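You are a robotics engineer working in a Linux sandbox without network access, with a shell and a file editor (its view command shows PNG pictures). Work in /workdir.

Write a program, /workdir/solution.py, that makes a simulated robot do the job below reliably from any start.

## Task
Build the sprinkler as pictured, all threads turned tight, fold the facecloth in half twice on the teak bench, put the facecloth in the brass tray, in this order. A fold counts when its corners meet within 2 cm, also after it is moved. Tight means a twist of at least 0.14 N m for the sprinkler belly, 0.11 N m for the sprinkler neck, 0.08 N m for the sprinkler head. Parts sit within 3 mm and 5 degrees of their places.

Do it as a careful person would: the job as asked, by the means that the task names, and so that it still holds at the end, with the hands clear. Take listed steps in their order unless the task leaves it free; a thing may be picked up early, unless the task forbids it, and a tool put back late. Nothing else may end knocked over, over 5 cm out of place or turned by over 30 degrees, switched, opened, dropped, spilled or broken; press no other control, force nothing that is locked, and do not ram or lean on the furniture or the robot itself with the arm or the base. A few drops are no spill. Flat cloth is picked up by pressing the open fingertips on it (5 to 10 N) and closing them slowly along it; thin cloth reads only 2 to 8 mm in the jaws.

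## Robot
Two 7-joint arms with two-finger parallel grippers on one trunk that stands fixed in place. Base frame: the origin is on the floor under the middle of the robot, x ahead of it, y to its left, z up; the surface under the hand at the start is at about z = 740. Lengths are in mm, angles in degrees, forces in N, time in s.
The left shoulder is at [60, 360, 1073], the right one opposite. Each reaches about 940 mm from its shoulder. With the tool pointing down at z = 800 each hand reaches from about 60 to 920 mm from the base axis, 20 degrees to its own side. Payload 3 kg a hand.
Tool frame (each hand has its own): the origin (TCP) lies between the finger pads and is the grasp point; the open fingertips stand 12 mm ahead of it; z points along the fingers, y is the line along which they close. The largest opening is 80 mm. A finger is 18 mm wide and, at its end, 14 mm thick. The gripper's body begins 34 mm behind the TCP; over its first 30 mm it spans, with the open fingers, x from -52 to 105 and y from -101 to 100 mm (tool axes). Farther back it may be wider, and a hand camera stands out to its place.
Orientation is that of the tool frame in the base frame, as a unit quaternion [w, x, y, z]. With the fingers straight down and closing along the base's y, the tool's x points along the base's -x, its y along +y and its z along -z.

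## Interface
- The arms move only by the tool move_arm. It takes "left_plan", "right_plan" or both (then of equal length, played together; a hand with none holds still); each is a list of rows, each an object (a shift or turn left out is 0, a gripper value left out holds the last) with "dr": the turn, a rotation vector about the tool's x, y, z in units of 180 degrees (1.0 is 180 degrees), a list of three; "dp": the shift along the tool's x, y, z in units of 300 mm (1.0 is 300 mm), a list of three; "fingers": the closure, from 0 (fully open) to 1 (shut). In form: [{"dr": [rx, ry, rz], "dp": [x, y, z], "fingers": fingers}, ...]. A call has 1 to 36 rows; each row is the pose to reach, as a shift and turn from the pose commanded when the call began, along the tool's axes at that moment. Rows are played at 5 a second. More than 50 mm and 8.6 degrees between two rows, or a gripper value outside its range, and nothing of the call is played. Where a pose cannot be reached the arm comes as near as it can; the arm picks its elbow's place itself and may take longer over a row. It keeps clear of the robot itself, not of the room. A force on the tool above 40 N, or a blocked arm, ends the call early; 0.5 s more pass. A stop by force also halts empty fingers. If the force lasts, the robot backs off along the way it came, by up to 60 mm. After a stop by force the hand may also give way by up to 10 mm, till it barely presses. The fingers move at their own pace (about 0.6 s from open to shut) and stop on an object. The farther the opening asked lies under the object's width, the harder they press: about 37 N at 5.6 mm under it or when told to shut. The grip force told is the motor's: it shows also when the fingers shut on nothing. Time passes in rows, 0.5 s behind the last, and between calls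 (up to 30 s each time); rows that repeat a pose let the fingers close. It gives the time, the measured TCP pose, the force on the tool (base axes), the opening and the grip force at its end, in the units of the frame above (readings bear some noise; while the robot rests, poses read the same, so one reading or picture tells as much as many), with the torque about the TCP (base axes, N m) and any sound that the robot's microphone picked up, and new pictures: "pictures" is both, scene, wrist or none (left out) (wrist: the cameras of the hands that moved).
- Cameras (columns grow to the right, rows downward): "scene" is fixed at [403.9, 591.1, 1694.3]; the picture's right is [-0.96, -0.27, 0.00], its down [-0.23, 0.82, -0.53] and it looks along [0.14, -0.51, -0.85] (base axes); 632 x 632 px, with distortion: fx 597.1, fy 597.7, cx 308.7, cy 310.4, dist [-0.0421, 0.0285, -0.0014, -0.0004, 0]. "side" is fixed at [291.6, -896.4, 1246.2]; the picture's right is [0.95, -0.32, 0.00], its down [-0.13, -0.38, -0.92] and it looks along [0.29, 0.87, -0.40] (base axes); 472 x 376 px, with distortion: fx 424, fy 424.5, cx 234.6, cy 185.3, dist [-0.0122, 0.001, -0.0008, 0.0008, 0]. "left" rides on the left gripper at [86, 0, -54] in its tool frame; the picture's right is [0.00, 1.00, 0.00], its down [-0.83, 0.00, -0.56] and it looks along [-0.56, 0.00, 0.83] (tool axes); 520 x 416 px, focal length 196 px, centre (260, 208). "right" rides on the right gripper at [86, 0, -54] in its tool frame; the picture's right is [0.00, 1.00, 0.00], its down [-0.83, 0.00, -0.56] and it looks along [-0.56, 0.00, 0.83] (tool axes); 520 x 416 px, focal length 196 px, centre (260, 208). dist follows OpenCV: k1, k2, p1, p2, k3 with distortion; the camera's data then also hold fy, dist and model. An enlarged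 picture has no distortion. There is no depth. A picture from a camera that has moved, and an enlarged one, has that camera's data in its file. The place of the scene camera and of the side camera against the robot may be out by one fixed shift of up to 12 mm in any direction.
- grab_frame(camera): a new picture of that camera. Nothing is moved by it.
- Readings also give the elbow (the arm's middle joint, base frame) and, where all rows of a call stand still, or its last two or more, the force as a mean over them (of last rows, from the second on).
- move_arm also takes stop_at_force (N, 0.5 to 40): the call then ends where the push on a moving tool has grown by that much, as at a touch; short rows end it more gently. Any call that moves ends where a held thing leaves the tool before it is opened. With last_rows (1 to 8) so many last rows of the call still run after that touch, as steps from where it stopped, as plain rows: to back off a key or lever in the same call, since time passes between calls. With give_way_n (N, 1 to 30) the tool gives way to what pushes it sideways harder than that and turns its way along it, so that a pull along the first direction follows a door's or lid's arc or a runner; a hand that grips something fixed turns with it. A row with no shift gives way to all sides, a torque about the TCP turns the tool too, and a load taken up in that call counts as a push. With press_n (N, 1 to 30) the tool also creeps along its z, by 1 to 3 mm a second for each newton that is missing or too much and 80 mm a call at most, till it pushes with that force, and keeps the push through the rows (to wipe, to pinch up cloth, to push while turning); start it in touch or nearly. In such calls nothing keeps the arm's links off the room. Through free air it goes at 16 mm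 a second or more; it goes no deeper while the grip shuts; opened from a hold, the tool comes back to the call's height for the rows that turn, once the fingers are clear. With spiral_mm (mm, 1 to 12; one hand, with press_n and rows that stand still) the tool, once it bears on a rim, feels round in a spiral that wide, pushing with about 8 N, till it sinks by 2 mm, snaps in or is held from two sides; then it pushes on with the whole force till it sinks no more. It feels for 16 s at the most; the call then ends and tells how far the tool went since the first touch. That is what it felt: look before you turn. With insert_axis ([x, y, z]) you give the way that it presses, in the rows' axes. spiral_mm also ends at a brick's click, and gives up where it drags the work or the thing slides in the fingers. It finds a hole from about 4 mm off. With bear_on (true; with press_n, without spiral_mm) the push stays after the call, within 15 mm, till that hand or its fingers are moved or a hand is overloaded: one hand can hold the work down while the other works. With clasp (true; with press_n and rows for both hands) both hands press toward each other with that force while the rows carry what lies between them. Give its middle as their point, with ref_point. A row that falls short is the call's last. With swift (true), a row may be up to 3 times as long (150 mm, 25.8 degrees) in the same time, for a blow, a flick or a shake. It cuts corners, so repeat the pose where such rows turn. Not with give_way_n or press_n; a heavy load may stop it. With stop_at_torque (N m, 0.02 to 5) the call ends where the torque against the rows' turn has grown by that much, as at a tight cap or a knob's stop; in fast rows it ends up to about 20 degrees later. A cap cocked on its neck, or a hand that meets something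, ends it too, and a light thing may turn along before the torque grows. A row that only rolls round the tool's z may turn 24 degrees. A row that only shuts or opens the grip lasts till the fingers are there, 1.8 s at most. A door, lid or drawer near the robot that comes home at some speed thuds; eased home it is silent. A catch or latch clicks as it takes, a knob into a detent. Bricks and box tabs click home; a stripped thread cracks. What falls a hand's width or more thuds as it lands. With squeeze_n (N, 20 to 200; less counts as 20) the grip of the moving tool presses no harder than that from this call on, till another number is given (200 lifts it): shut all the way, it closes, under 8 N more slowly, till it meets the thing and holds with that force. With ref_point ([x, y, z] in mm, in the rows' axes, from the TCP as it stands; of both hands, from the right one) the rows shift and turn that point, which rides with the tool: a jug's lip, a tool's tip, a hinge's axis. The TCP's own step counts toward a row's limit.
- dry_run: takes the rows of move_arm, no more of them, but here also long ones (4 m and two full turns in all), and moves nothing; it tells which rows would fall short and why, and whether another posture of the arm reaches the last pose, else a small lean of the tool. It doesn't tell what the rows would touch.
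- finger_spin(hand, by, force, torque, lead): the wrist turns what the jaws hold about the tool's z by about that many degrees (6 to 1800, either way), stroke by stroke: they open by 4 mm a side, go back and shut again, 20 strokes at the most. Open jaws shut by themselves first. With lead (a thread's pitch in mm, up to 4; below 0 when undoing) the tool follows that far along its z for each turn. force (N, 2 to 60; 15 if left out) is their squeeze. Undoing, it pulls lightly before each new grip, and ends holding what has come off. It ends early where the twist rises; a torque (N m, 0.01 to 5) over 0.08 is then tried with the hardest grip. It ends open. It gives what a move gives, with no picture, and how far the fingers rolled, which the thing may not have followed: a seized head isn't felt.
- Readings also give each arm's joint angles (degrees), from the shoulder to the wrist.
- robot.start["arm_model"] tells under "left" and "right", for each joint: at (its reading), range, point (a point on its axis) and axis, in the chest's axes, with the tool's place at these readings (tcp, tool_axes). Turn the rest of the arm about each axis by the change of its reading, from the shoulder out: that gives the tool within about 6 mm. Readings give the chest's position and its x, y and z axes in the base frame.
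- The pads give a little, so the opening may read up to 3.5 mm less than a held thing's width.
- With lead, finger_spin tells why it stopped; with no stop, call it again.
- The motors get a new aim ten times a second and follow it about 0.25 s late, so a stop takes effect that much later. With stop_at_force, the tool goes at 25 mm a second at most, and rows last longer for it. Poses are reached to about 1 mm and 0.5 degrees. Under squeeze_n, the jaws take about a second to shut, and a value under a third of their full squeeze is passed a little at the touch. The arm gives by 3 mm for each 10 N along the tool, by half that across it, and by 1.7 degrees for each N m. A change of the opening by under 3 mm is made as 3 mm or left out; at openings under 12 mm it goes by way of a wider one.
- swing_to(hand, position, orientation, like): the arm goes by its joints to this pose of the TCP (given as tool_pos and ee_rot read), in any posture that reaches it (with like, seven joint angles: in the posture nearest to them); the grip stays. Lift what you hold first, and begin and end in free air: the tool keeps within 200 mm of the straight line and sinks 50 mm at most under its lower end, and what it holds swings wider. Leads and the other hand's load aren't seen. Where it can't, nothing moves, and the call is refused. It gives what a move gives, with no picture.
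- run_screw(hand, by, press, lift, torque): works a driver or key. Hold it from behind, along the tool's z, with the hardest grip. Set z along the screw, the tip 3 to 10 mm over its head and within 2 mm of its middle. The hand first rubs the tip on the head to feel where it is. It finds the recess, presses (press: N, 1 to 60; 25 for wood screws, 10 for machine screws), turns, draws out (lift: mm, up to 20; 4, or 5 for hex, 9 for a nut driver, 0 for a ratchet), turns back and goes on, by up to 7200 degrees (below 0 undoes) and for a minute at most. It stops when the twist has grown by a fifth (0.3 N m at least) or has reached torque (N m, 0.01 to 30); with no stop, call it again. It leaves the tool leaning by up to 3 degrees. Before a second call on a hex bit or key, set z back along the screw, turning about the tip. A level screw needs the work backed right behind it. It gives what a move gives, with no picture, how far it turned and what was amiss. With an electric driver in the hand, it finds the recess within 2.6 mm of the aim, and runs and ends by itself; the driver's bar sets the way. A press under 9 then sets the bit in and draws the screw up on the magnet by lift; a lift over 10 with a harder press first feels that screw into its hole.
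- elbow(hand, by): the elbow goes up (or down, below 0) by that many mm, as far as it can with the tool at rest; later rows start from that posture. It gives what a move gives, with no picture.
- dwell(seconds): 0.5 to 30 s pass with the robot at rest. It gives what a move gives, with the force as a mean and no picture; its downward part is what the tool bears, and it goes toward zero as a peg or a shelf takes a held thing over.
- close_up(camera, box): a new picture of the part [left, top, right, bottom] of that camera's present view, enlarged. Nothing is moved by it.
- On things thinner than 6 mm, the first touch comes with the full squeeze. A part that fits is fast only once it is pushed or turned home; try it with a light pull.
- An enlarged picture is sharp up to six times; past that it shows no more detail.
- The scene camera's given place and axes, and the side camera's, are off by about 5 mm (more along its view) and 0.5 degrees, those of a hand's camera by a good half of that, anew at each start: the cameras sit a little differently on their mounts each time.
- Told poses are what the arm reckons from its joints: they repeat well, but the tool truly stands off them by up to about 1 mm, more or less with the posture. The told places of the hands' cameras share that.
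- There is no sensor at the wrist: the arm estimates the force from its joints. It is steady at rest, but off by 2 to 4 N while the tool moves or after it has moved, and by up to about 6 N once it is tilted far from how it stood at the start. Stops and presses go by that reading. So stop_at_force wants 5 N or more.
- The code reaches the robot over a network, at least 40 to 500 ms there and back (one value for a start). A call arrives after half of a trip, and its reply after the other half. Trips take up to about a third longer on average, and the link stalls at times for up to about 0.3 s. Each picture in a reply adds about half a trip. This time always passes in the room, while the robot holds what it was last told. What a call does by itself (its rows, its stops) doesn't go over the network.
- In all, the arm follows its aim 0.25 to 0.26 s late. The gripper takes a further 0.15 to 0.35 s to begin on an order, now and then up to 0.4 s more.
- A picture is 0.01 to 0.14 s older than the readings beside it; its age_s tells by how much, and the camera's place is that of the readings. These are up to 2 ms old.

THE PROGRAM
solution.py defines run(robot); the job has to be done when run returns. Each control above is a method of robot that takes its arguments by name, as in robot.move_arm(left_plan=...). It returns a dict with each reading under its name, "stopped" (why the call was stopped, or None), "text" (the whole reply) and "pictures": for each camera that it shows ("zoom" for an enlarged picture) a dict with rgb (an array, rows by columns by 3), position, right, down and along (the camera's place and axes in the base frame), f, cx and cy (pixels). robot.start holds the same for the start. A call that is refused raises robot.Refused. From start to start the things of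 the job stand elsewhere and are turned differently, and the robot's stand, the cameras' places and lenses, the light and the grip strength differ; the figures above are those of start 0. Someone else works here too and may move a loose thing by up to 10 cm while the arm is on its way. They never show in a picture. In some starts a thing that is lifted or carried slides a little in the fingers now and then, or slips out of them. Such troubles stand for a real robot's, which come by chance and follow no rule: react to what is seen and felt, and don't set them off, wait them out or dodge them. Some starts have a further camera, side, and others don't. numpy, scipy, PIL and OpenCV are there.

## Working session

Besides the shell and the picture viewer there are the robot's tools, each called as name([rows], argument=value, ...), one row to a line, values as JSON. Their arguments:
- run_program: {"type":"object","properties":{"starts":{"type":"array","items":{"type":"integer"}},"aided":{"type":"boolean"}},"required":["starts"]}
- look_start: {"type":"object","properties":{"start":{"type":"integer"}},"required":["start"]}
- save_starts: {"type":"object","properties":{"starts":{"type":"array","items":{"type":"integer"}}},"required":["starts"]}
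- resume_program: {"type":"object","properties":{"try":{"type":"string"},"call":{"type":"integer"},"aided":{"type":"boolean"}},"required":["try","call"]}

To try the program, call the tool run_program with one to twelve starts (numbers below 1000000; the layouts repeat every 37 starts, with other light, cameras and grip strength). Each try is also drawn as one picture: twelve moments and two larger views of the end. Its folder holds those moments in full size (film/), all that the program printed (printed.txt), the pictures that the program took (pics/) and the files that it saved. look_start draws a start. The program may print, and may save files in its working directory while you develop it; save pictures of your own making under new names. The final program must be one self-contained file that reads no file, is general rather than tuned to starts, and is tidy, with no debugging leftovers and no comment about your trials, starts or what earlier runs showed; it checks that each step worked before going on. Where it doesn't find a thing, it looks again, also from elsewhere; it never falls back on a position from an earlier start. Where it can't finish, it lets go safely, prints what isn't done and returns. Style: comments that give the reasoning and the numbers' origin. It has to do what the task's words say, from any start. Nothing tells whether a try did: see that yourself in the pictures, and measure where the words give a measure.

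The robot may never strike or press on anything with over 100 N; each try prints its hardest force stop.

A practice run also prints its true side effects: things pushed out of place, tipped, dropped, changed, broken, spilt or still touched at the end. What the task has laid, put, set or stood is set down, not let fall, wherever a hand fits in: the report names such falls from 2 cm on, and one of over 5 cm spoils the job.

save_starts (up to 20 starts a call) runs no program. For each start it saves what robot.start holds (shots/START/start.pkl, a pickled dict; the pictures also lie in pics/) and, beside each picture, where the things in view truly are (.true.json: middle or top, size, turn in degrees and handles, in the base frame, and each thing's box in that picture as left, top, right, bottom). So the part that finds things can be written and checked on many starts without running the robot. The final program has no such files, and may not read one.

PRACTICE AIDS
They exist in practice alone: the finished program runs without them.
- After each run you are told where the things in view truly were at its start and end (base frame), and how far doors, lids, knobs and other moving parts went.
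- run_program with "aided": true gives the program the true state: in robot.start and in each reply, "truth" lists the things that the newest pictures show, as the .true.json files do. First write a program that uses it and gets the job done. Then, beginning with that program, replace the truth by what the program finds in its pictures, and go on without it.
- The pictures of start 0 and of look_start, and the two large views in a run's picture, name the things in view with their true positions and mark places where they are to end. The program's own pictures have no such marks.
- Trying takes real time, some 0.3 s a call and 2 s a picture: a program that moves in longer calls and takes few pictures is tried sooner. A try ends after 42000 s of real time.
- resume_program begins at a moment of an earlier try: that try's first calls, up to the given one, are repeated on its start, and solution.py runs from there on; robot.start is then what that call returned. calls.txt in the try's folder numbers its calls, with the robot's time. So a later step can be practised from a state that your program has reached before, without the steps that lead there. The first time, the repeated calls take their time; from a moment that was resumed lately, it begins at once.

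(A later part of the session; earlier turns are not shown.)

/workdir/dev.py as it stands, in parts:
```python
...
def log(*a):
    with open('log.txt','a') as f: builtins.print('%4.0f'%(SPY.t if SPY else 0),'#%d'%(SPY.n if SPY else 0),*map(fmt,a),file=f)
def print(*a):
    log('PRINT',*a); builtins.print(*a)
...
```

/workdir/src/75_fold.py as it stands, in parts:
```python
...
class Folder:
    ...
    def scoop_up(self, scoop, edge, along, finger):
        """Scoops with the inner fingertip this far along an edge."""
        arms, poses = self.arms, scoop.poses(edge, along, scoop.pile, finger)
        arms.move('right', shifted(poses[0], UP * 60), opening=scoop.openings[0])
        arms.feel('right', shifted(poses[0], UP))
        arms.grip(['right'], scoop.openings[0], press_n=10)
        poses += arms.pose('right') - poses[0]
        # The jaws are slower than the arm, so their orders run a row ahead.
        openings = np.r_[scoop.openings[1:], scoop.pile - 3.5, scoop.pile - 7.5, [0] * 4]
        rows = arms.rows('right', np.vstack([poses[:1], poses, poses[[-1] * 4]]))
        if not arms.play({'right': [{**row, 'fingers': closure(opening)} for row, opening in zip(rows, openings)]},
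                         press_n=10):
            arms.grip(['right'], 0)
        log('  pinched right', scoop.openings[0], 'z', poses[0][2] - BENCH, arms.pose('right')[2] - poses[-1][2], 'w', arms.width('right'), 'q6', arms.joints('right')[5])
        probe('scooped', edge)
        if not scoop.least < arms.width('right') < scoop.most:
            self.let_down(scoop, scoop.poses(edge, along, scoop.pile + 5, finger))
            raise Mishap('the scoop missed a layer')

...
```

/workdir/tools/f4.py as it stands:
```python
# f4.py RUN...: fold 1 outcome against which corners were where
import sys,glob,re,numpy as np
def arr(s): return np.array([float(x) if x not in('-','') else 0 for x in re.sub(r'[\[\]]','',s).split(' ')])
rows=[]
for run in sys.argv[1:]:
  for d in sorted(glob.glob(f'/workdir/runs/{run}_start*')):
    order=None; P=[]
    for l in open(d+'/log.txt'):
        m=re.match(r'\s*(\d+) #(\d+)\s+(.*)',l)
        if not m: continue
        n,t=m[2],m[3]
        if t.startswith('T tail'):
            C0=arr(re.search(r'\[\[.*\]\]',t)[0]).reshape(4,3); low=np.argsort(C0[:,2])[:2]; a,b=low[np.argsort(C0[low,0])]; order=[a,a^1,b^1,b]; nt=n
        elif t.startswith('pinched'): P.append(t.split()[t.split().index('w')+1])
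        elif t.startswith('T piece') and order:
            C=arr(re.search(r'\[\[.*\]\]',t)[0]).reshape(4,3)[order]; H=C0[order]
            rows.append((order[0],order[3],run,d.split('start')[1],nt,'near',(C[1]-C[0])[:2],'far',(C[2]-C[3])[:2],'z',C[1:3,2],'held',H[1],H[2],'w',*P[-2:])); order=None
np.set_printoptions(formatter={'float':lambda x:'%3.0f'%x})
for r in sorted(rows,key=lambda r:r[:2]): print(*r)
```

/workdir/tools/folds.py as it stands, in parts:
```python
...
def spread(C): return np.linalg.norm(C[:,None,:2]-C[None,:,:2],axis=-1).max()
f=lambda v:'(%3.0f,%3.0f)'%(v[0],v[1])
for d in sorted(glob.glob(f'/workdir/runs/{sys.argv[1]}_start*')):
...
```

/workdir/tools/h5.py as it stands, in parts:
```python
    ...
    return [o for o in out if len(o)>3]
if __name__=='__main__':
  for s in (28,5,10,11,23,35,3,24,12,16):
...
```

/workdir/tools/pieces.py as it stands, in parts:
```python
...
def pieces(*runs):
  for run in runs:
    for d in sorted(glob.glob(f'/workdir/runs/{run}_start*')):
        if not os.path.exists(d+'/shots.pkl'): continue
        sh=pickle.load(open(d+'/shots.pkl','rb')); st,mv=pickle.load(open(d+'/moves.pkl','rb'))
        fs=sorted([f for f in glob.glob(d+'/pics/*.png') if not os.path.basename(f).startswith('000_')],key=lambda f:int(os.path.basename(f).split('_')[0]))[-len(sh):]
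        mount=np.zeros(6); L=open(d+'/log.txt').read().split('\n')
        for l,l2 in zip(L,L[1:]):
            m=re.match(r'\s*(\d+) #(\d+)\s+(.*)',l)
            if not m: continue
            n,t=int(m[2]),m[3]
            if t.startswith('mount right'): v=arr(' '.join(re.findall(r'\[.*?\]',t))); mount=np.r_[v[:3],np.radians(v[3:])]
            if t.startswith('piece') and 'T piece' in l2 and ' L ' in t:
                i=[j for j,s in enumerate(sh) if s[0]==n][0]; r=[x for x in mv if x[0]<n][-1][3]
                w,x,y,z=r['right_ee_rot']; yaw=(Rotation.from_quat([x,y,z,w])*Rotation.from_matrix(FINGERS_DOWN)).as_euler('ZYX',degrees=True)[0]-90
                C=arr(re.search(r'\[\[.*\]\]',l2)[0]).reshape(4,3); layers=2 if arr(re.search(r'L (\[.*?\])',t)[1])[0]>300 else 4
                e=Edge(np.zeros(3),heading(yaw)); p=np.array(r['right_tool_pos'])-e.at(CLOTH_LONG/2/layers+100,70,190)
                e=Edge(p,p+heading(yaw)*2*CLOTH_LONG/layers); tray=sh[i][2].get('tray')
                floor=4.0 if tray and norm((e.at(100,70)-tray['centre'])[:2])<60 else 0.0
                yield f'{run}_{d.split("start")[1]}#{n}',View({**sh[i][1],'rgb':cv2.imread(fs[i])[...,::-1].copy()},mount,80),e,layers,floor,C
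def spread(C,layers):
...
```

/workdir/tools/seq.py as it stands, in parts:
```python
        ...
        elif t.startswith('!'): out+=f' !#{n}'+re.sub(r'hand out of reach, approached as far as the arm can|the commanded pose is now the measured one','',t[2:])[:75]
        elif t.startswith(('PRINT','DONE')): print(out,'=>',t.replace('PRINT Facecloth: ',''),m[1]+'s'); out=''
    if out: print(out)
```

run_program(starts=[1,7,8,13,14,15,16,21,26,32,33,36], aided=true)

```text
start 1: the program ran to its end; ended at 1358 s after 559 calls; force stops 0; side effects: none; picture: runs/051_start1/film.png
truly, at the start (base frame, mm): sprinkler foot middle [551.0, 244.0, 769.0], turned -90.0 degrees; sieve thimble middle [470.0, 436.0, 749.0], turned -124.0 degrees; petal collar middle [455.0, 320.0, 755.0], turned 81.0 degrees; sprinkler belly middle [651.0, 331.0, 776.0], turned -99.0 degrees; sprinkler neck middle [541.0, 331.0, 761.0], turned -41.0 degrees; sprinkler head middle [443.0, 373.0, 763.0], turned 63.0 degrees; facecloth middle [606.0, -326.0, 760.0], its own corners [[594.0, -219.0, 769.0], [684.0, -247.0, 743.0], [668.0, -283.0, 749.0], [483.0, -332.0, 747.0]], 28% lying open; teak bench top [733.0, 178.0, 740.0], turned -90.0 degrees; towel tray top [532.0, 71.0, 744.0], turned -89.0 degrees; sprinkler board middle [531.0, 306.0, 745.0], turned -90.0 degrees; brass tray middle [532.0, 71.0, 749.0], turned -89.0 degrees; sprinkler leaflet middle [878.0, 155.0, 873.0], turned -99.0 degrees
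truly, at the end (base frame, mm): sprinkler foot middle [551.0, 244.0, 769.0], turned -90.0 degrees; sieve thimble middle [470.0, 436.0, 749.0], turned -124.0 degrees; petal collar middle [455.0, 320.0, 755.0], turned 81.0 degrees; sprinkler belly middle [651.0, 331.0, 776.0], turned -99.0 degrees; sprinkler neck middle [541.0, 331.0, 761.0], turned -41.0 degrees; sprinkler head middle [443.0, 373.0, 763.0], turned 63.0 degrees; facecloth middle [518.0, 66.0, 755.0], its own corners [[427.0, 129.0, 747.0], [415.0, 128.0, 751.0], [421.0, 133.0, 757.0], [434.0, 125.0, 769.0]], 28% lying open; teak bench top [733.0, 178.0, 740.0], turned -90.0 degrees; towel tray top [532.0, 71.0, 744.0], turned -89.0 degrees; brass tray middle [532.0, 71.0, 749.0], turned -89.0 degrees; sprinkler board middle [531.0, 306.0, 745.0], turned -90.0 degrees; sprinkler leaflet middle [878.0, 155.0, 873.0], turned -99.0 degrees
Facecloth: its halves fell the wrong way round
Facecloth: its edge did not come to lie straight

start 7: the program ran to its end; ended at 1871 s after 753 calls; force stops 0; side effects: none; picture: runs/051_start7/film.png
truly, at the start (base frame, mm): sprinkler foot middle [630.0, 219.0, 769.0], turned -180.0 degrees; sieve thimble middle [385.0, 373.0, 762.0], turned 128.0 degrees; petal collar middle [467.0, 228.0, 755.0], turned -49.0 degrees; sprinkler belly middle [616.0, 307.0, 776.0], turned -50.0 degrees; sprinkler neck middle [540.0, 267.0, 761.0], turned -30.0 degrees; sprinkler head middle [459.0, 294.0, 763.0], turned 160.0 degrees; facecloth middle [685.0, -406.0, 760.0], its own corners [[686.0, -300.0, 769.0], [771.0, -332.0, 743.0], [745.0, -379.0, 750.0], [567.0, -401.0, 746.0]], 28% lying open; teak bench top [733.0, 128.0, 740.0],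 turned -90.0 degrees; towel tray top [499.0, 25.0, 744.0], turned -86.0 degrees; sprinkler board middle [532.0, 278.0, 745.0], turned -87.0 degrees; brass tray middle [499.0, 25.0, 749.0], turned -86.0 degrees; sprinkler leaflet middle [868.0, 131.0, 873.0], turned -101.0 degrees
truly, at the end (base frame, mm): sprinkler foot middle [630.0, 219.0, 769.0], turned -180.0 degrees; sieve thimble middle [385.0, 373.0, 762.0], turned 128.0 degrees; petal collar middle [467.0, 228.0, 755.0], turned -49.0 degrees; sprinkler belly middle [616.0, 307.0, 776.0], turned -50.0 degrees; sprinkler neck middle [540.0, 267.0, 761.0], turned -30.0 degrees; sprinkler head middle [459.0, 294.0, 763.0], turned 160.0 degrees; facecloth middle [610.0, -235.0, 756.0], its own corners [[628.0, -228.0, 743.0], [399.0, -189.0, 743.0], [770.0, -272.0, 757.0], [771.0, -328.0, 743.0]], 34% lying open; teak bench top [733.0, 128.0, 740.0], turned -90.0 degrees; towel tray top [499.0, 25.0, 744.0], turned -86.0 degrees; sprinkler board middle [532.0, 278.0, 745.0], turned -87.0 degrees; sprinkler leaflet middle [868.0, 131.0, 873.0], turned -101.0 degrees
Facecloth: its halves fell the wrong way round
Facecloth: a part of it had turned over
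Facecloth: its edge did not come to lie straight
Facecloth: stopped in row 4 (right hand): the held thing left the tool; the commanded pose is now the measured one
Facecloth: no third corner was seen
Facecloth: its edge did not come to lie straight

start 8: the program ran to its end; ended at 1529 s after 637 calls; force stops 4, the hardest at 54 N; side effects: none; picture: runs/051_start8/film.png
truly, at the start (base frame, mm): sprinkler foot middle [486.0, 247.0, 769.0], turned 90.0 degrees; sieve thimble middle [304.0, 350.0, 752.0], turned -159.0 degrees; petal collar middle [567.0, 356.0, 755.0], turned -159.0 degrees; sprinkler belly middle [572.0, 251.0, 776.0], turned 172.0 degrees; sprinkler neck middle [457.0, 167.0, 761.0], turned -38.0 degrees; sprinkler head middle [296.0, 164.0, 753.0], turned 156.0 degrees; facecloth middle [590.0, -379.0, 761.0], its own corners [[573.0, -278.0, 772.0], [662.0, -291.0, 743.0], [643.0, -340.0, 749.0], [469.0, -396.0, 749.0]], 27% lying open; teak bench top [683.0, 128.0, 740.0], turned -90.0 degrees; towel tray top [524.0, -41.0, 744.0], turned -94.0 degrees; sprinkler leaflet middle [815.0, 180.0, 873.0], turned -83.0 degrees; sprinkler board middle [492.0, 269.0, 745.0], turned -88.0 degrees; brass tray middle [524.0, -41.0, 749.0], turned -94.0 degrees
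truly, at the end (base frame, mm): sprinkler foot middle [486.0, 247.0, 769.0], turned 90.0 degrees; sieve thimble middle [304.0, 350.0, 752.0], turned -159.0 degrees; petal collar middle [567.0, 356.0, 755.0], turned -159.0 degrees; sprinkler belly middle [572.0, 251.0, 776.0], turned 172.0 degrees; sprinkler neck middle [457.0, 167.0, 761.0], turned -38.0 degrees; sprinkler head middle [296.0, 164.0, 753.0], turned 156.0 degrees; facecloth middle [648.0, -413.0, 758.0], its own corners [[522.0, -362.0, 743.0], [474.0, -316.0, 750.0], [744.0, -507.0, 744.0], [759.0, -508.0, 743.0]], 38% lying open; teak bench top [683.0, 128.0, 740.0], turned -90.0 degrees; towel tray top [524.0, -41.0, 744.0], turned -94.0 degrees; sprinkler board middle [492.0, 269.0, 745.0], turned -88.0 degrees; yellow t-shirt middle [701.0, -878.0, 766.0], its own corners (two of the hem, then the upper outer ends) [[718.0, -886.0, 741.0], [684.0, -828.0, 741.0], [662.0, -792.0, 745.0], [767.0, -951.0, 741.0]], the middle of its top edge [700.0, -763.0, 741.0], 24% lying open; sprinkler leaflet middle [815.0, 180.0, 873.0], turned -83.0 degrees
Facecloth: the scoop missed a layer
Facecloth: its halves fell the wrong way round
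Facecloth: the scoop missed a layer
Facecloth: no third corner was seen
Facecloth: the scoop missed a layer
Facecloth: stopped in row 20 (left hand): the force on the tool passed its limit at 40 N (the readings are from after the stop); the commanded pose is now the measured one
Facecloth: it did not hang by a corner
Facecloth: it did not hang by a corner
Facecloth: it did not hang by a corner

start 13: the program ran to its end; ended at 1912 s after 705 calls; force stops 1, the hardest at 40 N; side effects: none; picture: runs/051_start13/film.png
truly, at the start (base frame, mm): sprinkler foot middle [533.0, 267.0, 769.0], turned 115.0 degrees; sieve thimble middle [520.0, 433.0, 749.0], turned 151.0 degrees; petal collar middle [415.0, 264.0, 755.0], turned 97.0 degrees; sprinkler belly middle [582.0, 364.0, 786.0], turned -92.0 degrees; sprinkler neck middle [448.0, 344.0, 761.0], turned 107.0 degrees; sprinkler head middle [335.0, 294.0, 763.0], turned -123.0 degrees; facecloth middle [643.0, -323.0, 760.0], its own corners [[617.0, -225.0, 770.0], [701.0, -219.0, 743.0], [685.0, -282.0, 751.0], [527.0, -353.0, 748.0]], 29% lying open; teak bench top [683.0, 178.0, 740.0], turned -90.0 degrees; towel tray top [504.0, -3.0, 744.0], turned -99.0 degrees; sprinkler leaflet middle [816.0, 163.0, 873.0], turned -94.0 degrees; brass tray middle [504.0, -3.0, 749.0], turned -99.0 degrees; sprinkler board middle [480.0, 312.0, 745.0], turned -92.0 degrees
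truly, at the end (base frame, mm): sprinkler foot middle [533.0, 267.0, 769.0], turned 115.0 degrees; sieve thimble middle [520.0, 433.0, 749.0], turned 151.0 degrees; petal collar middle [415.0, 264.0, 755.0], turned 97.0 degrees; sprinkler belly middle [582.0, 364.0, 786.0], turned -92.0 degrees; sprinkler neck middle [448.0, 344.0, 761.0], turned 107.0 degrees; sprinkler head middle [335.0, 294.0, 763.0], turned -123.0 degrees; facecloth middle [495.0, -11.0, 756.0], its own corners [[414.0, 62.0, 747.0], [403.0, 63.0, 751.0], [418.0, 79.0, 755.0], [421.0, 66.0, 764.0]], 27% lying open; teak bench top [683.0, 178.0, 740.0], turned -90.0 degrees; towel tray top [504.0, -3.0, 744.0], turned -99.0 degrees; brass tray middle [504.0, -3.0, 749.0], turned -99.0 degrees; sprinkler board middle [480.0, 312.0, 745.0], turned -92.0 degrees; sprinkler leaflet middle [816.0, 163.0, 873.0], turned -94.0 degrees
Facecloth: no third corner was seen
Facecloth: its halves fell the wrong way round
Facecloth: the scoop missed a layer
Facecloth: its halves fell the wrong way round

start 14: the program ran to its end; ended at 1763 s after 654 calls; force stops 0; side effects: none; picture: runs/051_start14/film.png
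truly, at the start (base frame, mm): sprinkler foot middle [462.0, 251.0, 769.0], turned -90.0 degrees; sieve thimble middle [580.0, 442.0, 749.0], turned 4.0 degrees; petal collar middle [513.0, 415.0, 755.0], turned -90.0 degrees; sprinkler belly middle [563.0, 300.0, 776.0], turned -6.0 degrees; sprinkler neck middle [473.0, 328.0, 761.0], turned 127.0 degrees; sprinkler head middle [369.0, 316.0, 763.0], turned -176.0 degrees; facecloth middle [594.0, -295.0, 760.0], its own corners [[556.0, -202.0, 774.0], [646.0, -187.0, 743.0], [640.0, -252.0, 777.0], [477.0, -335.0, 747.0]], 30% lying open; teak bench top [633.0, 178.0, 740.0], turned -90.0 degrees; towel tray top [456.0, 7.0, 744.0], turned -91.0 degrees; sprinkler leaflet middle [762.0, 120.0, 873.0], turned -90.0 degrees; sprinkler board middle [441.0, 313.0, 745.0], turned -90.0 degrees; brass tray middle [456.0, 7.0, 749.0], turned -91.0 degrees
truly, at the end (base frame, mm): sprinkler foot middle [462.0, 251.0, 769.0], turned -90.0 degrees; sieve thimble middle [580.0, 442.0, 749.0], turned 4.0 degrees; petal collar middle [513.0, 415.0, 755.0], turned -90.0 degrees; sprinkler belly middle [563.0, 300.0, 776.0], turned -6.0 degrees; sprinkler neck middle [473.0, 328.0, 761.0], turned 127.0 degrees; sprinkler head middle [369.0, 316.0, 763.0], turned -176.0 degrees; facecloth middle [503.0, -409.0, 747.0], its own corners [[638.0, -363.0, 743.0], [683.0, -568.0, 743.0], [508.0, -224.0, 743.0], [266.0, -348.0, 743.0]], 60% lying open; teak bench top [633.0, 178.0, 740.0], turned -90.0 degrees; towel tray top [456.0, 7.0, 744.0], turned -91.0 degrees; sprinkler board middle [441.0, 313.0, 745.0], turned -90.0 degrees; sprinkler leaflet middle [762.0, 120.0, 873.0], turned -90.0 degrees
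Facecloth: no third corner was seen
Facecloth: it did not hang by a corner
Facecloth: its halves fell the wrong way round
Facecloth: the scoop missed a layer
Facecloth: its halves fell the wrong way round

start 15: the program ran to its end; ended at 1732 s after 677 calls; force stops 0; side effects: none; picture: runs/051_start15/film.png
truly, at the start (base frame, mm): sprinkler foot middle [458.0, 245.0, 769.0], turned -90.0 degrees; sieve thimble middle [331.0, 338.0, 762.0], turned -111.0 degrees; petal collar middle [296.0, 260.0, 755.0], turned -155.0 degrees; sprinkler belly middle [523.0, 353.0, 776.0], turned -72.0 degrees; sprinkler neck middle [424.0, 340.0, 761.0], turned -31.0 degrees; sprinkler head middle [368.0, 438.0, 752.0], turned 132.0 degrees; facecloth middle [593.0, -316.0, 760.0], its own corners [[546.0, -213.0, 763.0], [635.0, -211.0, 743.0], [632.0, -261.0, 753.0], [490.0, -341.0, 743.0]], 28% lying open; teak bench top [633.0, 178.0, 740.0], turned -90.0 degrees; towel tray top [424.0, 50.0, 744.0], turned -93.0 degrees; sprinkler leaflet middle [736.0, 172.0, 873.0], turned -92.0 degrees; sprinkler board middle [438.0, 307.0, 745.0], turned -90.0 degrees; brass tray middle [424.0, 50.0, 749.0], turned -93.0 degrees
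truly, at the end (base frame, mm): sprinkler foot middle [458.0, 245.0, 769.0], turned -90.0 degrees; sieve thimble middle [331.0, 338.0, 762.0], turned -111.0 degrees; petal collar middle [296.0, 260.0, 755.0], turned -155.0 degrees; sprinkler belly middle [523.0, 353.0, 776.0], turned -72.0 degrees; sprinkler neck middle [424.0, 340.0, 761.0], turned -31.0 degrees; sprinkler head middle [368.0, 438.0, 752.0], turned 132.0 degrees; facecloth middle [707.0, -387.0, 769.0], its own corners [[779.0, -387.0, 748.0], [774.0, -358.0, 784.0], [814.0, -406.0, 749.0], [775.0, -399.0, 746.0]], 17% lying open; teak bench top [633.0, 178.0, 740.0], turned -90.0 degrees; towel tray top [424.0, 50.0, 744.0], turned -93.0 degrees; sprinkler leaflet middle [736.0, 172.0, 873.0], turned -92.0 degrees; sprinkler board middle [438.0, 307.0, 745.0], turned -90.0 degrees; yellow t-shirt middle [650.0, -828.0, 766.0], its own corners (two of the hem, then the upper outer ends) [[668.0, -836.0, 741.0], [634.0, -778.0, 741.0], [612.0, -742.0, 745.0], [716.0, -901.0, 741.0]], the middle of its top edge [649.0, -714.0, 741.0], 24% lying open
Facecloth: its edge did not come to lie straight
Facecloth: its edge did not come to lie straight
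Facecloth: it did not hang by a corner
Facecloth: its edge did not come to lie straight
Facecloth: its halves fell the wrong way round
Facecloth: no corner trailed

start 16: the program ran to its end; ended at 1470 s after 567 calls; force stops 0; side effects: none; picture: runs/051_start16/film.png
truly, at the start (base frame, mm): sprinkler foot middle [445.0, 194.0, 769.0], turned -90.0 degrees; sieve thimble middle [354.0, 310.0, 762.0], turned -123.0 degrees; petal collar middle [349.0, 164.0, 755.0], turned -148.0 degrees; sprinkler belly middle [471.0, 320.0, 776.0], turned 66.0 degrees; sprinkler neck middle [515.0, 213.0, 765.0], turned -154.0 degrees; sprinkler head middle [278.0, 408.0, 753.0], turned 52.0 degrees; facecloth middle [566.0, -425.0, 760.0], its own corners [[510.0, -325.0, 763.0], [603.0, -316.0, 743.0], [597.0, -358.0, 751.0], [468.0, -459.0, 743.0]], 28% lying open; teak bench top [633.0, 128.0, 740.0], turned -90.0 degrees; towel tray top [457.0, -3.0, 744.0], turned -95.0 degrees; sprinkler leaflet middle [772.0, 159.0, 873.0], turned -100.0 degrees; brass tray middle [457.0, -3.0, 749.0], turned -95.0 degrees; sprinkler board middle [424.0, 256.0, 745.0], turned -90.0 degrees
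truly, at the end (base frame, mm): sprinkler foot middle [445.0, 194.0, 769.0], turned -90.0 degrees; sieve thimble middle [354.0, 310.0, 762.0], turned -123.0 degrees; petal collar middle [349.0, 164.0, 755.0], turned -148.0 degrees; sprinkler belly middle [471.0, 320.0, 776.0], turned 66.0 degrees; sprinkler neck middle [515.0, 213.0, 765.0], turned -154.0 degrees; sprinkler head middle [278.0, 408.0, 753.0], turned 52.0 degrees; facecloth middle [664.0, -424.0, 761.0], its own corners [[791.0, -520.0, 743.0], [741.0, -467.0, 753.0], [488.0, -332.0, 750.0], [635.0, -474.0, 744.0]], 27% lying open; teak bench top [633.0, 128.0, 740.0], turned -90.0 degrees; towel tray top [457.0, -2.0, 744.0], turned -95.0 degrees; sprinkler leaflet middle [772.0, 159.0, 873.0], turned -100.0 degrees; sprinkler board middle [424.0, 256.0, 745.0], turned -90.0 degrees; yellow t-shirt middle [651.0, -878.0, 766.0], its own corners (two of the hem, then the upper outer ends) [[668.0, -886.0, 741.0], [634.0, -828.0, 741.0], [612.0, -792.0, 745.0], [717.0, -951.0, 741.0]], the middle of its top edge [650.0, -763.0, 741.0], 24% lying open
Facecloth: its edge did not come to lie straight
Facecloth: it did not hang by a corner
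Facecloth: it did not hang by a corner
Facecloth: its halves fell the wrong way round
Facecloth: it did not hang by a corner
Facecloth: its halves fell the wrong way round
Facecloth: it did not hang by a corner

start 21: the program ran to its end; ended at 1524 s after 555 calls; force stops 0; side effects: none; picture: runs/051_start21/film.png
truly, at the start (base frame, mm): sprinkler foot middle [495.0, 368.0, 769.0], turned -75.0 degrees; sieve thimble middle [437.0, 447.0, 762.0], turned -19.0 degrees; petal collar middle [511.0, 445.0, 755.0], turned -129.0 degrees; sprinkler belly middle [583.0, 423.0, 776.0], turned 159.0 degrees; sprinkler neck middle [578.0, 344.0, 763.0], turned 157.0 degrees; sprinkler head middle [403.0, 326.0, 763.0], turned 52.0 degrees; facecloth middle [681.0, -278.0, 761.0], its own corners [[667.0, -171.0, 768.0], [755.0, -194.0, 743.0], [740.0, -242.0, 747.0], [563.0, -284.0, 746.0]], 27% lying open; teak bench top [683.0, 228.0, 740.0], turned -90.0 degrees; towel tray top [480.0, 93.0, 744.0], turned -90.0 degrees; sprinkler board middle [488.0, 357.0, 745.0], turned -90.0 degrees; brass tray middle [480.0, 93.0, 749.0], turned -90.0 degrees; sprinkler leaflet middle [829.0, 282.0, 873.0], turned -86.0 degrees
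truly, at the end (base frame, mm): sprinkler foot middle [495.0, 368.0, 769.0], turned -75.0 degrees; sieve thimble middle [437.0, 447.0, 762.0], turned -19.0 degrees; petal collar middle [511.0, 445.0, 755.0], turned -129.0 degrees; sprinkler belly middle [583.0, 423.0, 776.0], turned 159.0 degrees; sprinkler neck middle [578.0, 344.0, 763.0], turned 157.0 degrees; sprinkler head middle [403.0, 326.0, 763.0], turned 52.0 degrees; facecloth middle [470.0, 92.0, 755.0], its own corners [[382.0, 149.0, 768.0], [367.0, 156.0, 757.0], [370.0, 151.0, 752.0], [373.0, 149.0, 747.0]], 27% lying open; teak bench top [683.0, 228.0, 740.0], turned -90.0 degrees; towel tray top [480.0, 93.0, 744.0], turned -90.0 degrees; brass tray middle [480.0, 93.0, 749.0], turned -90.0 degrees; sprinkler board middle [488.0, 357.0, 745.0], turned -90.0 degrees; sprinkler leaflet middle [829.0, 282.0, 873.0], turned -86.0 degrees
Facecloth: its edge did not stay straight
Facecloth: its halves fell the wrong way round
Facecloth: it did not hang by a corner
Facecloth: its halves fell the wrong way round
Facecloth: it did not hang by a corner
Facecloth: stopped in row 14 (right hand): the held thing left the tool; the commanded pose is now the measured one
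Facecloth: its halves fell the wrong way round
Facecloth: its halves fell the wrong way round

start 26: the program ran to its end; ended at 1579 s after 612 calls; force stops 0; side effects: none; picture: runs/051_start26/film.png
truly, at the start (base frame, mm): sprinkler foot middle [468.0, 315.0, 769.0], turned -66.0 degrees; sieve thimble middle [350.0, 293.0, 762.0], turned -140.0 degrees; petal collar middle [287.0, 273.0, 754.0], turned -174.0 degrees; sprinkler belly middle [523.0, 421.0, 776.0], turned 29.0 degrees; sprinkler neck middle [407.0, 420.0, 761.0], turned 130.0 degrees; sprinkler head middle [350.0, 369.0, 763.0], turned 36.0 degrees; facecloth middle [538.0, -324.0, 760.0], its own corners [[498.0, -231.0, 775.0], [592.0, -218.0, 743.0], [579.0, -277.0, 765.0], [425.0, -359.0, 745.0]], 31% lying open; teak bench top [633.0, 228.0, 740.0], turned -90.0 degrees; towel tray top [455.0, 68.0, 744.0], turned -78.0 degrees; sprinkler board middle [426.0, 376.0, 745.0], turned -82.0 degrees; sprinkler leaflet middle [778.0, 191.0, 873.0], turned -83.0 degrees; brass tray middle [455.0, 68.0, 749.0], turned -78.0 degrees
truly, at the end (base frame, mm): sprinkler foot middle [468.0, 315.0, 769.0], turned -66.0 degrees; sieve thimble middle [350.0, 293.0, 762.0], turned -140.0 degrees; petal collar middle [287.0, 273.0, 754.0], turned -174.0 degrees; sprinkler belly middle [523.0, 421.0, 776.0], turned 29.0 degrees; sprinkler neck middle [407.0, 420.0, 761.0], turned 130.0 degrees; sprinkler head middle [350.0, 369.0, 763.0], turned 36.0 degrees; facecloth middle [450.0, 68.0, 755.0], its own corners [[335.0, 96.0, 754.0], [348.0, 98.0, 767.0], [344.0, 100.0, 747.0], [337.0, 93.0, 747.0]], 27% lying open; teak bench top [633.0, 228.0, 740.0], turned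 -90.0 degrees; towel tray top [455.0, 68.0, 744.0], turned -78.0 degrees; brass tray middle [455.0, 68.0, 749.0], turned -78.0 degrees; sprinkler leaflet middle [778.0, 191.0, 873.0], turned -83.0 degrees; sprinkler board middle [426.0, 376.0, 745.0], turned -82.0 degrees
Facecloth: it did not hang by a corner
Facecloth: it did not hang by a corner
Facecloth: it did not hang by a corner
Facecloth: it did not hang by a corner

start 32: the program ran to its end; ended at 1784 s after 683 calls; force stops 2, the hardest at 50 N; side effects: none; picture: runs/051_start32/film.png
truly, at the start (base frame, mm): sprinkler foot middle [497.0, 190.0, 769.0], turned 62.0 degrees; sieve thimble middle [395.0, 361.0, 762.0], turned -160.0 degrees; petal collar middle [339.0, 168.0, 755.0], turned 40.0 degrees; sprinkler belly middle [525.0, 286.0, 776.0], turned -98.0 degrees; sprinkler neck middle [441.0, 327.0, 804.0], turned -94.0 degrees; sprinkler head middle [351.0, 282.0, 763.0], turned -100.0 degrees; facecloth middle [569.0, -425.0, 760.0], its own corners [[542.0, -322.0, 761.0], [627.0, -328.0, 743.0], [614.0, -379.0, 750.0], [454.0, -451.0, 750.0]], 27% lying open; teak bench top [633.0, 128.0, 740.0], turned -90.0 degrees; towel tray top [453.0, -14.0, 744.0], turned -98.0 degrees; sprinkler leaflet middle [782.0, 193.0, 873.0], turned -93.0 degrees; sprinkler board middle [431.0, 260.0, 745.0], turned -94.0 degrees; brass tray middle [453.0, -14.0, 749.0], turned -98.0 degrees
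truly, at the end (base frame, mm): sprinkler foot middle [497.0, 190.0, 769.0], turned 62.0 degrees; sieve thimble middle [395.0, 361.0, 762.0], turned -160.0 degrees; petal collar middle [339.0, 168.0, 755.0], turned 40.0 degrees; sprinkler belly middle [525.0, 286.0, 776.0], turned -98.0 degrees; sprinkler neck middle [441.0, 327.0, 804.0], turned -94.0 degrees; sprinkler head middle [351.0, 282.0, 763.0], turned -100.0 degrees; facecloth middle [592.0, -265.0, 757.0], its own corners [[735.0, -335.0, 755.0], [713.0, -399.0, 743.0], [598.0, -279.0, 743.0], [380.0, -201.0, 743.0]], 34% lying open; teak bench top [633.0, 128.0, 740.0], turned -90.0 degrees; towel tray top [453.0, -14.0, 744.0], turned -98.0 degrees; sprinkler leaflet middle [782.0, 193.0, 873.0], turned -93.0 degrees; sprinkler board middle [431.0, 260.0, 745.0], turned -94.0 degrees
Facecloth: the scoop missed a layer
Facecloth: its halves fell the wrong way round
Facecloth: the scoop missed a layer
Facecloth: its halves fell the wrong way round
Facecloth: its halves fell the wrong way round
Facecloth: its edge did not come to lie straight

start 33: the program ran to its end; ended at 1637 s after 712 calls; force stops 1, the hardest at 55 N; side effects: none; picture: runs/051_start33/film.png
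truly, at the start (base frame, mm): sprinkler foot middle [576.0, 265.0, 769.0], turned -83.0 degrees; sieve thimble middle [452.0, 320.0, 762.0], turned -57.0 degrees; petal collar middle [473.0, 401.0, 755.0], turned 18.0 degrees; sprinkler belly middle [642.0, 347.0, 776.0], turned -148.0 degrees; sprinkler neck middle [528.0, 336.0, 761.0], turned -158.0 degrees; sprinkler head middle [383.0, 328.0, 753.0], turned -9.0 degrees; facecloth middle [646.0, -309.0, 760.0], its own corners [[599.0, -214.0, 764.0], [684.0, -203.0, 743.0], [682.0, -251.0, 760.0], [540.0, -345.0, 750.0]], 28% lying open; teak bench top [733.0, 178.0, 740.0], turned -90.0 degrees; towel tray top [539.0, 34.0, 744.0], turned -87.0 degrees; sprinkler board middle [548.0, 324.0, 745.0], turned -83.0 degrees; brass tray middle [539.0, 34.0, 749.0], turned -87.0 degrees; sprinkler leaflet middle [894.0, 208.0, 873.0], turned -77.0 degrees
truly, at the end (base frame, mm): sprinkler foot middle [576.0, 265.0, 769.0], turned -83.0 degrees; sieve thimble middle [452.0, 320.0, 762.0], turned -57.0 degrees; petal collar middle [473.0, 401.0, 755.0], turned 18.0 degrees; sprinkler belly middle [642.0, 347.0, 776.0], turned -148.0 degrees; sprinkler neck middle [528.0, 336.0, 761.0], turned -158.0 degrees; sprinkler head middle [383.0, 328.0, 753.0], turned -9.0 degrees; facecloth middle [530.0, 32.0, 756.0], its own corners [[425.0, 88.0, 757.0], [438.0, 88.0, 771.0], [431.0, 86.0, 747.0], [429.0, 89.0, 752.0]], 26% lying open; teak bench top [733.0, 178.0, 740.0], turned -90.0 degrees; towel tray top [539.0, 34.0, 744.0], turned -87.0 degrees; brass tray middle [539.0, 34.0, 749.0], turned -87.0 degrees; sprinkler board middle [548.0, 324.0, 745.0], turned -83.0 degrees; sprinkler leaflet middle [894.0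, 208.0, 873.0], turned -77.0 degrees
Facecloth: its edge did not stay straight
Facecloth: no corner trailed
Facecloth: no third corner was seen
Facecloth: its halves fell the wrong way round
Facecloth: its halves fell the wrong way round

start 36: the program ran to its end; ended at 1529 s after 623 calls; force stops 3, the hardest at 44 N; side effects: none; picture: runs/051_start36/film.png
truly, at the start (base frame, mm): sprinkler foot middle [558.0, 245.0, 769.0], turned -90.0 degrees; sieve thimble middle [652.0, 425.0, 752.0], turned -8.0 degrees; petal collar middle [424.0, 412.0, 755.0], turned -130.0 degrees; sprinkler belly middle [578.0, 371.0, 776.0], turned 43.0 degrees; sprinkler neck middle [491.0, 290.0, 761.0], turned 35.0 degrees; sprinkler head middle [567.0, 429.0, 753.0], turned 27.0 degrees; facecloth middle [707.0, -336.0, 761.0], its own corners [[680.0, -238.0, 765.0], [764.0, -239.0, 743.0], [751.0, -291.0, 757.0], [589.0, -365.0, 750.0]], 28% lying open; teak bench top [733.0, 178.0, 740.0], turned -90.0 degrees; towel tray top [546.0, 15.0, 744.0], turned -80.0 degrees; sprinkler board middle [538.0, 307.0, 745.0], turned -90.0 degrees; brass tray middle [546.0, 15.0, 749.0], turned -80.0 degrees; sprinkler leaflet middle [890.0, 240.0, 873.0], turned -80.0 degrees
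truly, at the end (base frame, mm): sprinkler foot middle [558.0, 245.0, 769.0], turned -90.0 degrees; sieve thimble middle [652.0, 425.0, 752.0], turned -8.0 degrees; petal collar middle [424.0, 412.0, 755.0], turned -130.0 degrees; sprinkler belly middle [578.0, 371.0, 776.0], turned 43.0 degrees; sprinkler neck middle [491.0, 290.0, 761.0], turned 35.0 degrees; sprinkler head middle [567.0, 429.0, 753.0], turned 27.0 degrees; facecloth middle [531.0, 16.0, 756.0], its own corners [[428.0, 64.0, 747.0], [420.0, 57.0, 748.0], [421.0, 59.0, 754.0], [436.0, 60.0, 769.0]], 26% lying open; teak bench top [733.0, 178.0, 740.0], turned -90.0 degrees; towel tray top [546.0, 16.0, 744.0], turned -80.0 degrees; brass tray middle [546.0, 16.0, 749.0], turned -80.0 degrees; sprinkler board middle [538.0, 307.0, 745.0], turned -90.0 degrees; sprinkler leaflet middle [890.0, 240.0, 873.0], turned -80.0 degrees
Facecloth: no third corner was seen
Facecloth: its halves fell the wrong way round
Facecloth: no corner trailed
Facecloth: its halves fell the wrong way round
```

```bash
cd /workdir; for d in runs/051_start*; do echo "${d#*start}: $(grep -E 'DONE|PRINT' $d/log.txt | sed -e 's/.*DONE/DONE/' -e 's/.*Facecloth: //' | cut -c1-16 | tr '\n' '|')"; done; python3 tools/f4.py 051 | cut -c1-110
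```

```text
1: DONE|its halves fell |DONE|its edge did not|DONE|
13: DONE|no third corner |DONE|its halves fell |the scoop missed|its halves fell |DONE|
14: DONE|no third corner |it did not hang |its halves fell |DONE|the scoop missed|its halves fell |
15: DONE|its edge did not|its edge did not|it did not hang |its edge did not|its halves fell |DONE|no corner traile|
16: its edge did not|DONE|it did not hang |it did not hang |its halves fell |DONE|it did not hang |its halves fell |it did not hang |
21: its edge did not|its halves fell |it did not hang |its halves fell |it did not hang |stopped in row 1|its halves fell |its halves fell |DONE|
26: DONE|DONE|it did not hang |it did not hang |it did not hang |it did not hang |DONE|
32: the scoop missed|its halves fell |the scoop missed|its halves fell |its halves fell |DONE|its edge did not|
33: DONE|its edge did not|no corner traile|no third corner |its halves fell |DONE|its halves fell |DONE|
36: DONE|no third corner |its halves fell |DONE|no corner traile|its halves fell |DONE|
7: DONE|its halves fell |a part of it had|its edge did not|stopped in row 4|DONE|no third corner |its edge did not|
8: the scoop missed|its halves fell |the scoop missed|no third corner |the scoop missed|stopped in row 2|it did not hang |it did not hang |it did not hang |
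0 3 051 1 511 near [ -5  -4] far [-15 -17] z [  7   3] held [  6  92 119] [397  97 120] w 4.2 4.2
0 3 051 13 309 near [ -6  -4] far [-17 -10] z [  9  11] held [  7  98 121] [399  96 118] w 7 6.3
0 3 051 13 483 near [ -4  -4] far [-17 -15] z [  9   3] held [ 10  97 120] [398  97 119] w 7.3 6.3
0 3 051 13 655 near [ -4  -5] far [-18 -10] z [  7  20] held [ 13  95 121] [401  98 118] w 6.3 6.6
0 3 051 14 554 near [ -3  -2] far [-17 -18] z [  8   3] held [ 10 102 120] [400 103 119] w 6.3 4.1
0 3 051 16 409 near [ -2  -6] far [ -9   3] z [  6  15] held [  9 100 120] [398  99 134] w 4.6 8.6
0 3 051 26 301 near [ -3   1] far [-11  -2] z [  8   8] held [  5 104 120] [397 101 119] w 6.9 6.9
0 3 051 32 537 near [ -4  -7] far [-21 -25] z [  6   3] held [  8  98 120] [398  99 122] w 7 4.6
0 3 051 36 346 near [ -1  -2] far [-10  -7] z [  8   7] held [  5 102 119] [395  97 119] w 4.7 7.2
0 3 051 36 574 near [ -4   1] far [-12  -3] z [  8  17] held [  9 100 121] [384 105 141] w 7.7 5.8
1 2 051 16 178 near [ -4  -1] far [-17  -2] z [ 18   9] held [  9 101 134] [389 105 119] w 8.4 7.3
1 2 051 8 442 near [ -2  -2] far [-13  -4] z [ 12  10] held [ -2  99 121] [391 103 121] w 4.3 4
2 1 051 13 111 near [  2  -4] far [-10  -1] z [  8   9] held [  4 100 120] [395 103 121] w 6.6 4.5
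2 1 051 14 103 near [  1  -5] far [-11  -3] z [  7  12] held [  5 100 120] [398 102 119] w 5.9 5.9
2 1 051 14 392 near [  0  -7] far [-12  -4] z [  6  12] held [  8  93 120] [399 103 120] w 4.1 4.1
2 1 051 15 583 near [ -1  -5] far [ -9   0] z [  7  10] held [  4  97 119] [396 100 120] w 6.2 4.8
2 1 051 26 101 near [ -1  -6] far [-11  -1] z [  8   9] held [  3  98 119] [396 109 119] w 6.3 6.7
2 1 051 26 564 near [ -2  -6] far [-12 -11] z [  7  10] held [  4  98 120] [397  97 120] w 6.5 6.5
2 1 051 33 106 near [ -1  -7] far [-11  -9] z [  7   8] held [  4 101 120] [397  97 119] w 6.5 6.3
2 1 051 33 486 near [  2  -2] far [-12   2] z [ 13  18] held [ 10 130 135] [383 115 138] w 8 4.8
2 1 051 33 661 near [  2  -9] far [-11  -4] z [  6  16] held [  7  99 121] [396 100 129] w 6.7 8.7
3 0 051 1 88 near [ -5  -4] far [-13 -11] z [  7   7] held [  4  93 119] [394 102 121] w 5.9 6.3
3 0 051 1 282 near [  0  -1] far [-10   0] z [  9  16] held [  9  99 118] [395 114 138] w 4.5 7.7
3 0 051 15 85 near [ -4   2] far [-10  -5] z [  8   9] held [  2 103 120] [393 112 120] w 7 6.2
3 0 051 21 507 near [ -3  -5] far [-14 -13] z [  7   7] held [ 10  92 119] [398  99 119] w 6.5 4.1
3 0 051 32 86 near [ -5  -1] far [-15 -11] z [  8   4] held [  7  94 118] [398  95 119] w 4.3 4.3
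3 0 051 32 274 near [ -3   3] far [-10  -1] z [  9   9] held [ -2 105 120] [390 117 119] w 4.3 4.3
3 0 051 36 91 near [ -5  22] far [-13  -5] z [ 10   8] held [  1  89 118] [391 100 119] w 7 7
3 0 051 7 91 near [ -5   2] far [-12 -11] z [  8   6] held [  5  90 119] [396 102 118] w 6.4 6
3 0 051 7 295 near [ -1   5] far [-14   1] z [  8   9] held [ -1  94 118] [389 108 119] w 6.4 6.4
3 0 051 7 546 near [ -6  25] far [-14  -4] z [ 10   8] held [ -0 100 116] [388 110 118] w 6 4
3 0 051 8 86 near [ -1   5] far [ -9  -6] z [  9  15] held [  7  91 118] [387  99 137] w 4.3 3.7
3 0 051 8 256 near [ -2  -5] far [-10  -5] z [  7  10] held [ -0 100 119] [390 107 119] w 4 4
```

```bash
cd /workdir && cat > tools/f5.py <<'E'
# f5.py RUN...: per cycle, layers relative to the bottom one after fold 1, fold 2 and the carry
import sys,glob,re,numpy as np
from scipy.spatial.distance import pdist
def arr(s): return np.array([float(x) if x not in('-','') else 0 for x in re.sub(r'[\[\]]','',s).split(' ')])
f=lambda v:'(%3.0f,%3.0f)'%tuple(v[:2])
ALL=[]
for run in sys.argv[1:]:
  for d in sorted(glob.glob(f'/workdir/runs/{run}_start*')):
    order=None; cur=None
    for l in open(d+'/log.txt'):
        m=re.match(r'\s*(\d+) #(\d+)\s+(.*)',l)
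        if not m: continue
        n,t=m[2],m[3]
        if t.startswith('T tail'):
            C=arr(re.search(r'\[\[.*\]\]',t)[0]).reshape(4,3); low=np.argsort(C[:,2])[:2]; a,b=low[np.argsort(C[low,0])]; order=[a,a^1,b^1,b]; cur=dict(tag=f'{d.split("start")[1]}#{n}',g='A' if a in(0,3) else 'B',P=[],w=[],O=[],end='')
        elif t.startswith('piece') and cur: cur['O'].append(arr(re.search(r'\[\[.*?\]\]',t)[0]).reshape(4,2))
        elif t.startswith('pinched right') and ' q6 ' in t and cur: cur['w'].append(t.split()[t.split().index('w')+1])
        elif t.startswith('T piece') and cur:
            if not cur['P']: ALL.append(cur)
            cur['P'].append(arr(re.search(r'\[\[.*\]\]',t)[0]).reshape(4,3)[order])
        elif cur and t.startswith(('DONE','PRINT')): cur['end']=t.replace('PRINT Facecloth: ','')[:18]; cur=None
if __name__=='__main__':
  for c in sorted(ALL,key=lambda c:c['g']):
    P=c['P']; s=f"{c['g']} {c['tag']:7s} {f(P[0][1]-P[0][0])}{f(P[0][2]-P[0][3])}"
    for k in (2,3):
        if len(P)>k or (k==2 and len(P)==2): Q=P[min(k,len(P)-1)]; s+=' |'+''.join(f(q-Q[0]) for q in Q[1:])+' %2.0f'%pdist(Q[:,:2]).max()
    print(s,*c['w'],c['end'])
E
python3 tools/f5.py 051
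```

```text
A 1#88    ( -5, -4)(-13,-11) |( -5, -6)(-11,-10)(  0, -2) 15 |( -8, -1)( -6, -4)(  9,  3) 17 7.7 13.3 DONE
A 1#282   (  0, -1)(-10,  0) |( -1, -2)( -8, -1)(  6,  1) 14 |( -2,  5)(  0,  6)( 10,  5) 12 9.8 12.9 DONE
A 1#511   ( -5, -4)(-15,-17) |( -6, -5)( -8,-11)(  3, -1) 15 |(-12,  0)( -6, -4)(  7,  4) 19 8.4 12.9 DONE
A 13#309  ( -6, -4)(-17,-10) |( -6, -5)( -9,-24)(  1, -9) 26 |( -9,  0)( -3,-16)( 10, -7) 20 7.7 12.9 DONE
A 13#483  ( -4, -4)(-17,-15) |( -7, -5)( -8,-15)(  0, -2) 17 8.8 10.5 the scoop missed a
A 13#655  ( -4, -5)(-18,-10) |( -6, -5)(  0,-27)(  1, -9) 27 |(-11,  1)(  1,-17)(  6, -5) 22 7.7 12.9 DONE
A 14#554  ( -3, -2)(-17,-18) |( -4, -3)(-10,-13)( -3,  1) 16 8.5 10 the scoop missed a
A 15#85   ( -4,  2)(-10, -5) |( -5, -3)(-15, -1)(  0,  1) 15 |( -5,  6)( -4,  4)( 17,  1) 23 9 16.8 DONE
A 16#409  ( -2, -6)( -9,  3) |( -3, -7)(-11,  0)(  1, -4) 13 |( -1, -3)( -2,  5)( 15,  0) 18 8.6 13.6 DONE
A 21#507  ( -3, -5)(-14,-13) |( -4, -8)(-15,-12)( -4, -4) 19 |( -3, -2)( -6, -7)(  9,  0) 17 7.7 15.5 DONE
A 26#301  ( -3,  1)(-11, -2) |( -7, -2)( -5, -6)(  3, -3) 10 |(-10,  0)( -4, -2)(  4, -3) 14 8 14.5 DONE
A 32#86   ( -5, -1)(-15,-11) 7 the scoop missed a
A 32#274  ( -3,  3)(-10, -1) |( -5, -4)(-14,  4)(  0, -3) 16 7.6 10.8 the scoop missed a
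A 32#537  ( -4, -7)(-21,-25) |( -6, -8)(  2,-26)(  2, -5) 26 |(-15,  4)( -3,-14)(  3,  0) 22 11.6 13 DONE
A 36#91   ( -5, 22)(-13, -5) |( -6,  4)( -9, -6)(  1, -2) 11 |(-10, 11)( -6, -1)( -1,  6) 15 7.9 13.5 DONE
A 36#346  ( -1, -2)(-10, -7) |( -3, -2)(-10, -4)(  2,  4) 14 |( -3, -1)( -6,  1)( 12, -1) 18 8.5 15.7 DONE
A 36#574  ( -4,  1)(-12, -3) |( -6, -1)(-10, -3)(  3,  1) 14 |( -9,  6)( -8,  4)(  7,  6) 16 8.3 14.9 DONE
A 7#91    ( -5,  2)(-12,-11) |( -5, -1)(-14, -3)( -1,  3) 14 |( -6,  5)( -6,  3)( 10,  9) 17 8.4 12.8 DONE
A 7#295   ( -1,  5)(-14,  1) |( -4,  2)( -9,  9)(  0, 10) 13 7.2 a part of it had t
A 7#546   ( -6, 25)(-14, -4) |( -8,  6)( -8,  2)(  0,  2) 10 |(-10, 11)( -2,  5)(  4,  6) 15 8 12 DONE
A 8#86    ( -1,  5)( -9, -6) |( -4, -2)(-15, -1)(  0,  3) 16 8.4 9.6 the scoop missed a
A 8#256   ( -2, -5)(-10, -5) |( -3, -7)(-16, -3)( -3, -1) 16 7.4 10.5 the scoop missed a
B 13#111  (  2, -4)(-10, -1) |(  1, -5)(-12,  1)(  4,  1) 16 |(  5,  1)( -5,  8)( 12,  4) 17 8 14.3 DONE
B 14#103  (  1, -5)(-11, -3) |( -2, -5)( -9,  0)(  1,  3) 10 |( -2,  0)(  2,  5)( 15,  5) 18 8.5 12.9 DONE
B 14#392  (  0, -7)(-12, -4) |( -2, -7)(-18, -2)( -5,  4) 18 |(  2, -4)(-11,  3)(  8,  7) 19 8.9 13.3 DONE
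B 15#583  ( -1, -5)( -9,  0) |( -1, -6)(-10,  1)(  5,  3) 15 |( -5,  1)( -5,  9)( 14,  8) 20 8.8 16.2 DONE
B 16#178  ( -4, -1)(-17, -2) |( -4, -1)( -4, -4)(  0, -1)  6 |(-11, 11)( -2,  3)(  0, 10) 16 8.1 14.3 DONE
B 26#101  ( -1, -6)(-11, -1) |( -2, -5)( -7, -3)(  3, -2) 10 |( -2,  3)(  3,  0)( 11,  4) 13 8 16.2 DONE
B 26#564  ( -2, -6)(-12,-11) |( -3, -6)( -8,-10)( -1, -2) 13 |( -8,  6)( -9,  2)(  4,  3) 13 8 18.3 DONE
B 33#106  ( -1, -7)(-11, -9) |( -2, -6)(-14,-11)( -3, -3) 18 |(-159, 24)(-166, 14)(-152, 20) 167 8 15.6 DONE
B 33#486  (  2, -2)(-12,  2) |(  0, -2)( -7, -3)(  1, -4)  8 |( -1,  2)(  0,  1)(  9, -1) 10 8.6 16.9 DONE
B 33#661  (  2, -9)(-11, -4) |( -1, -9)(-11, -6)(  2, -4) 13 |( -2, -3)( -6, -2)(  7, -2) 13 8.9 14.2 DONE
B 8#442   ( -2, -2)(-13, -4) |( -4, -1)(-12,  1)(  0,  6) 13 7.1 9.3 the scoop missed a
```

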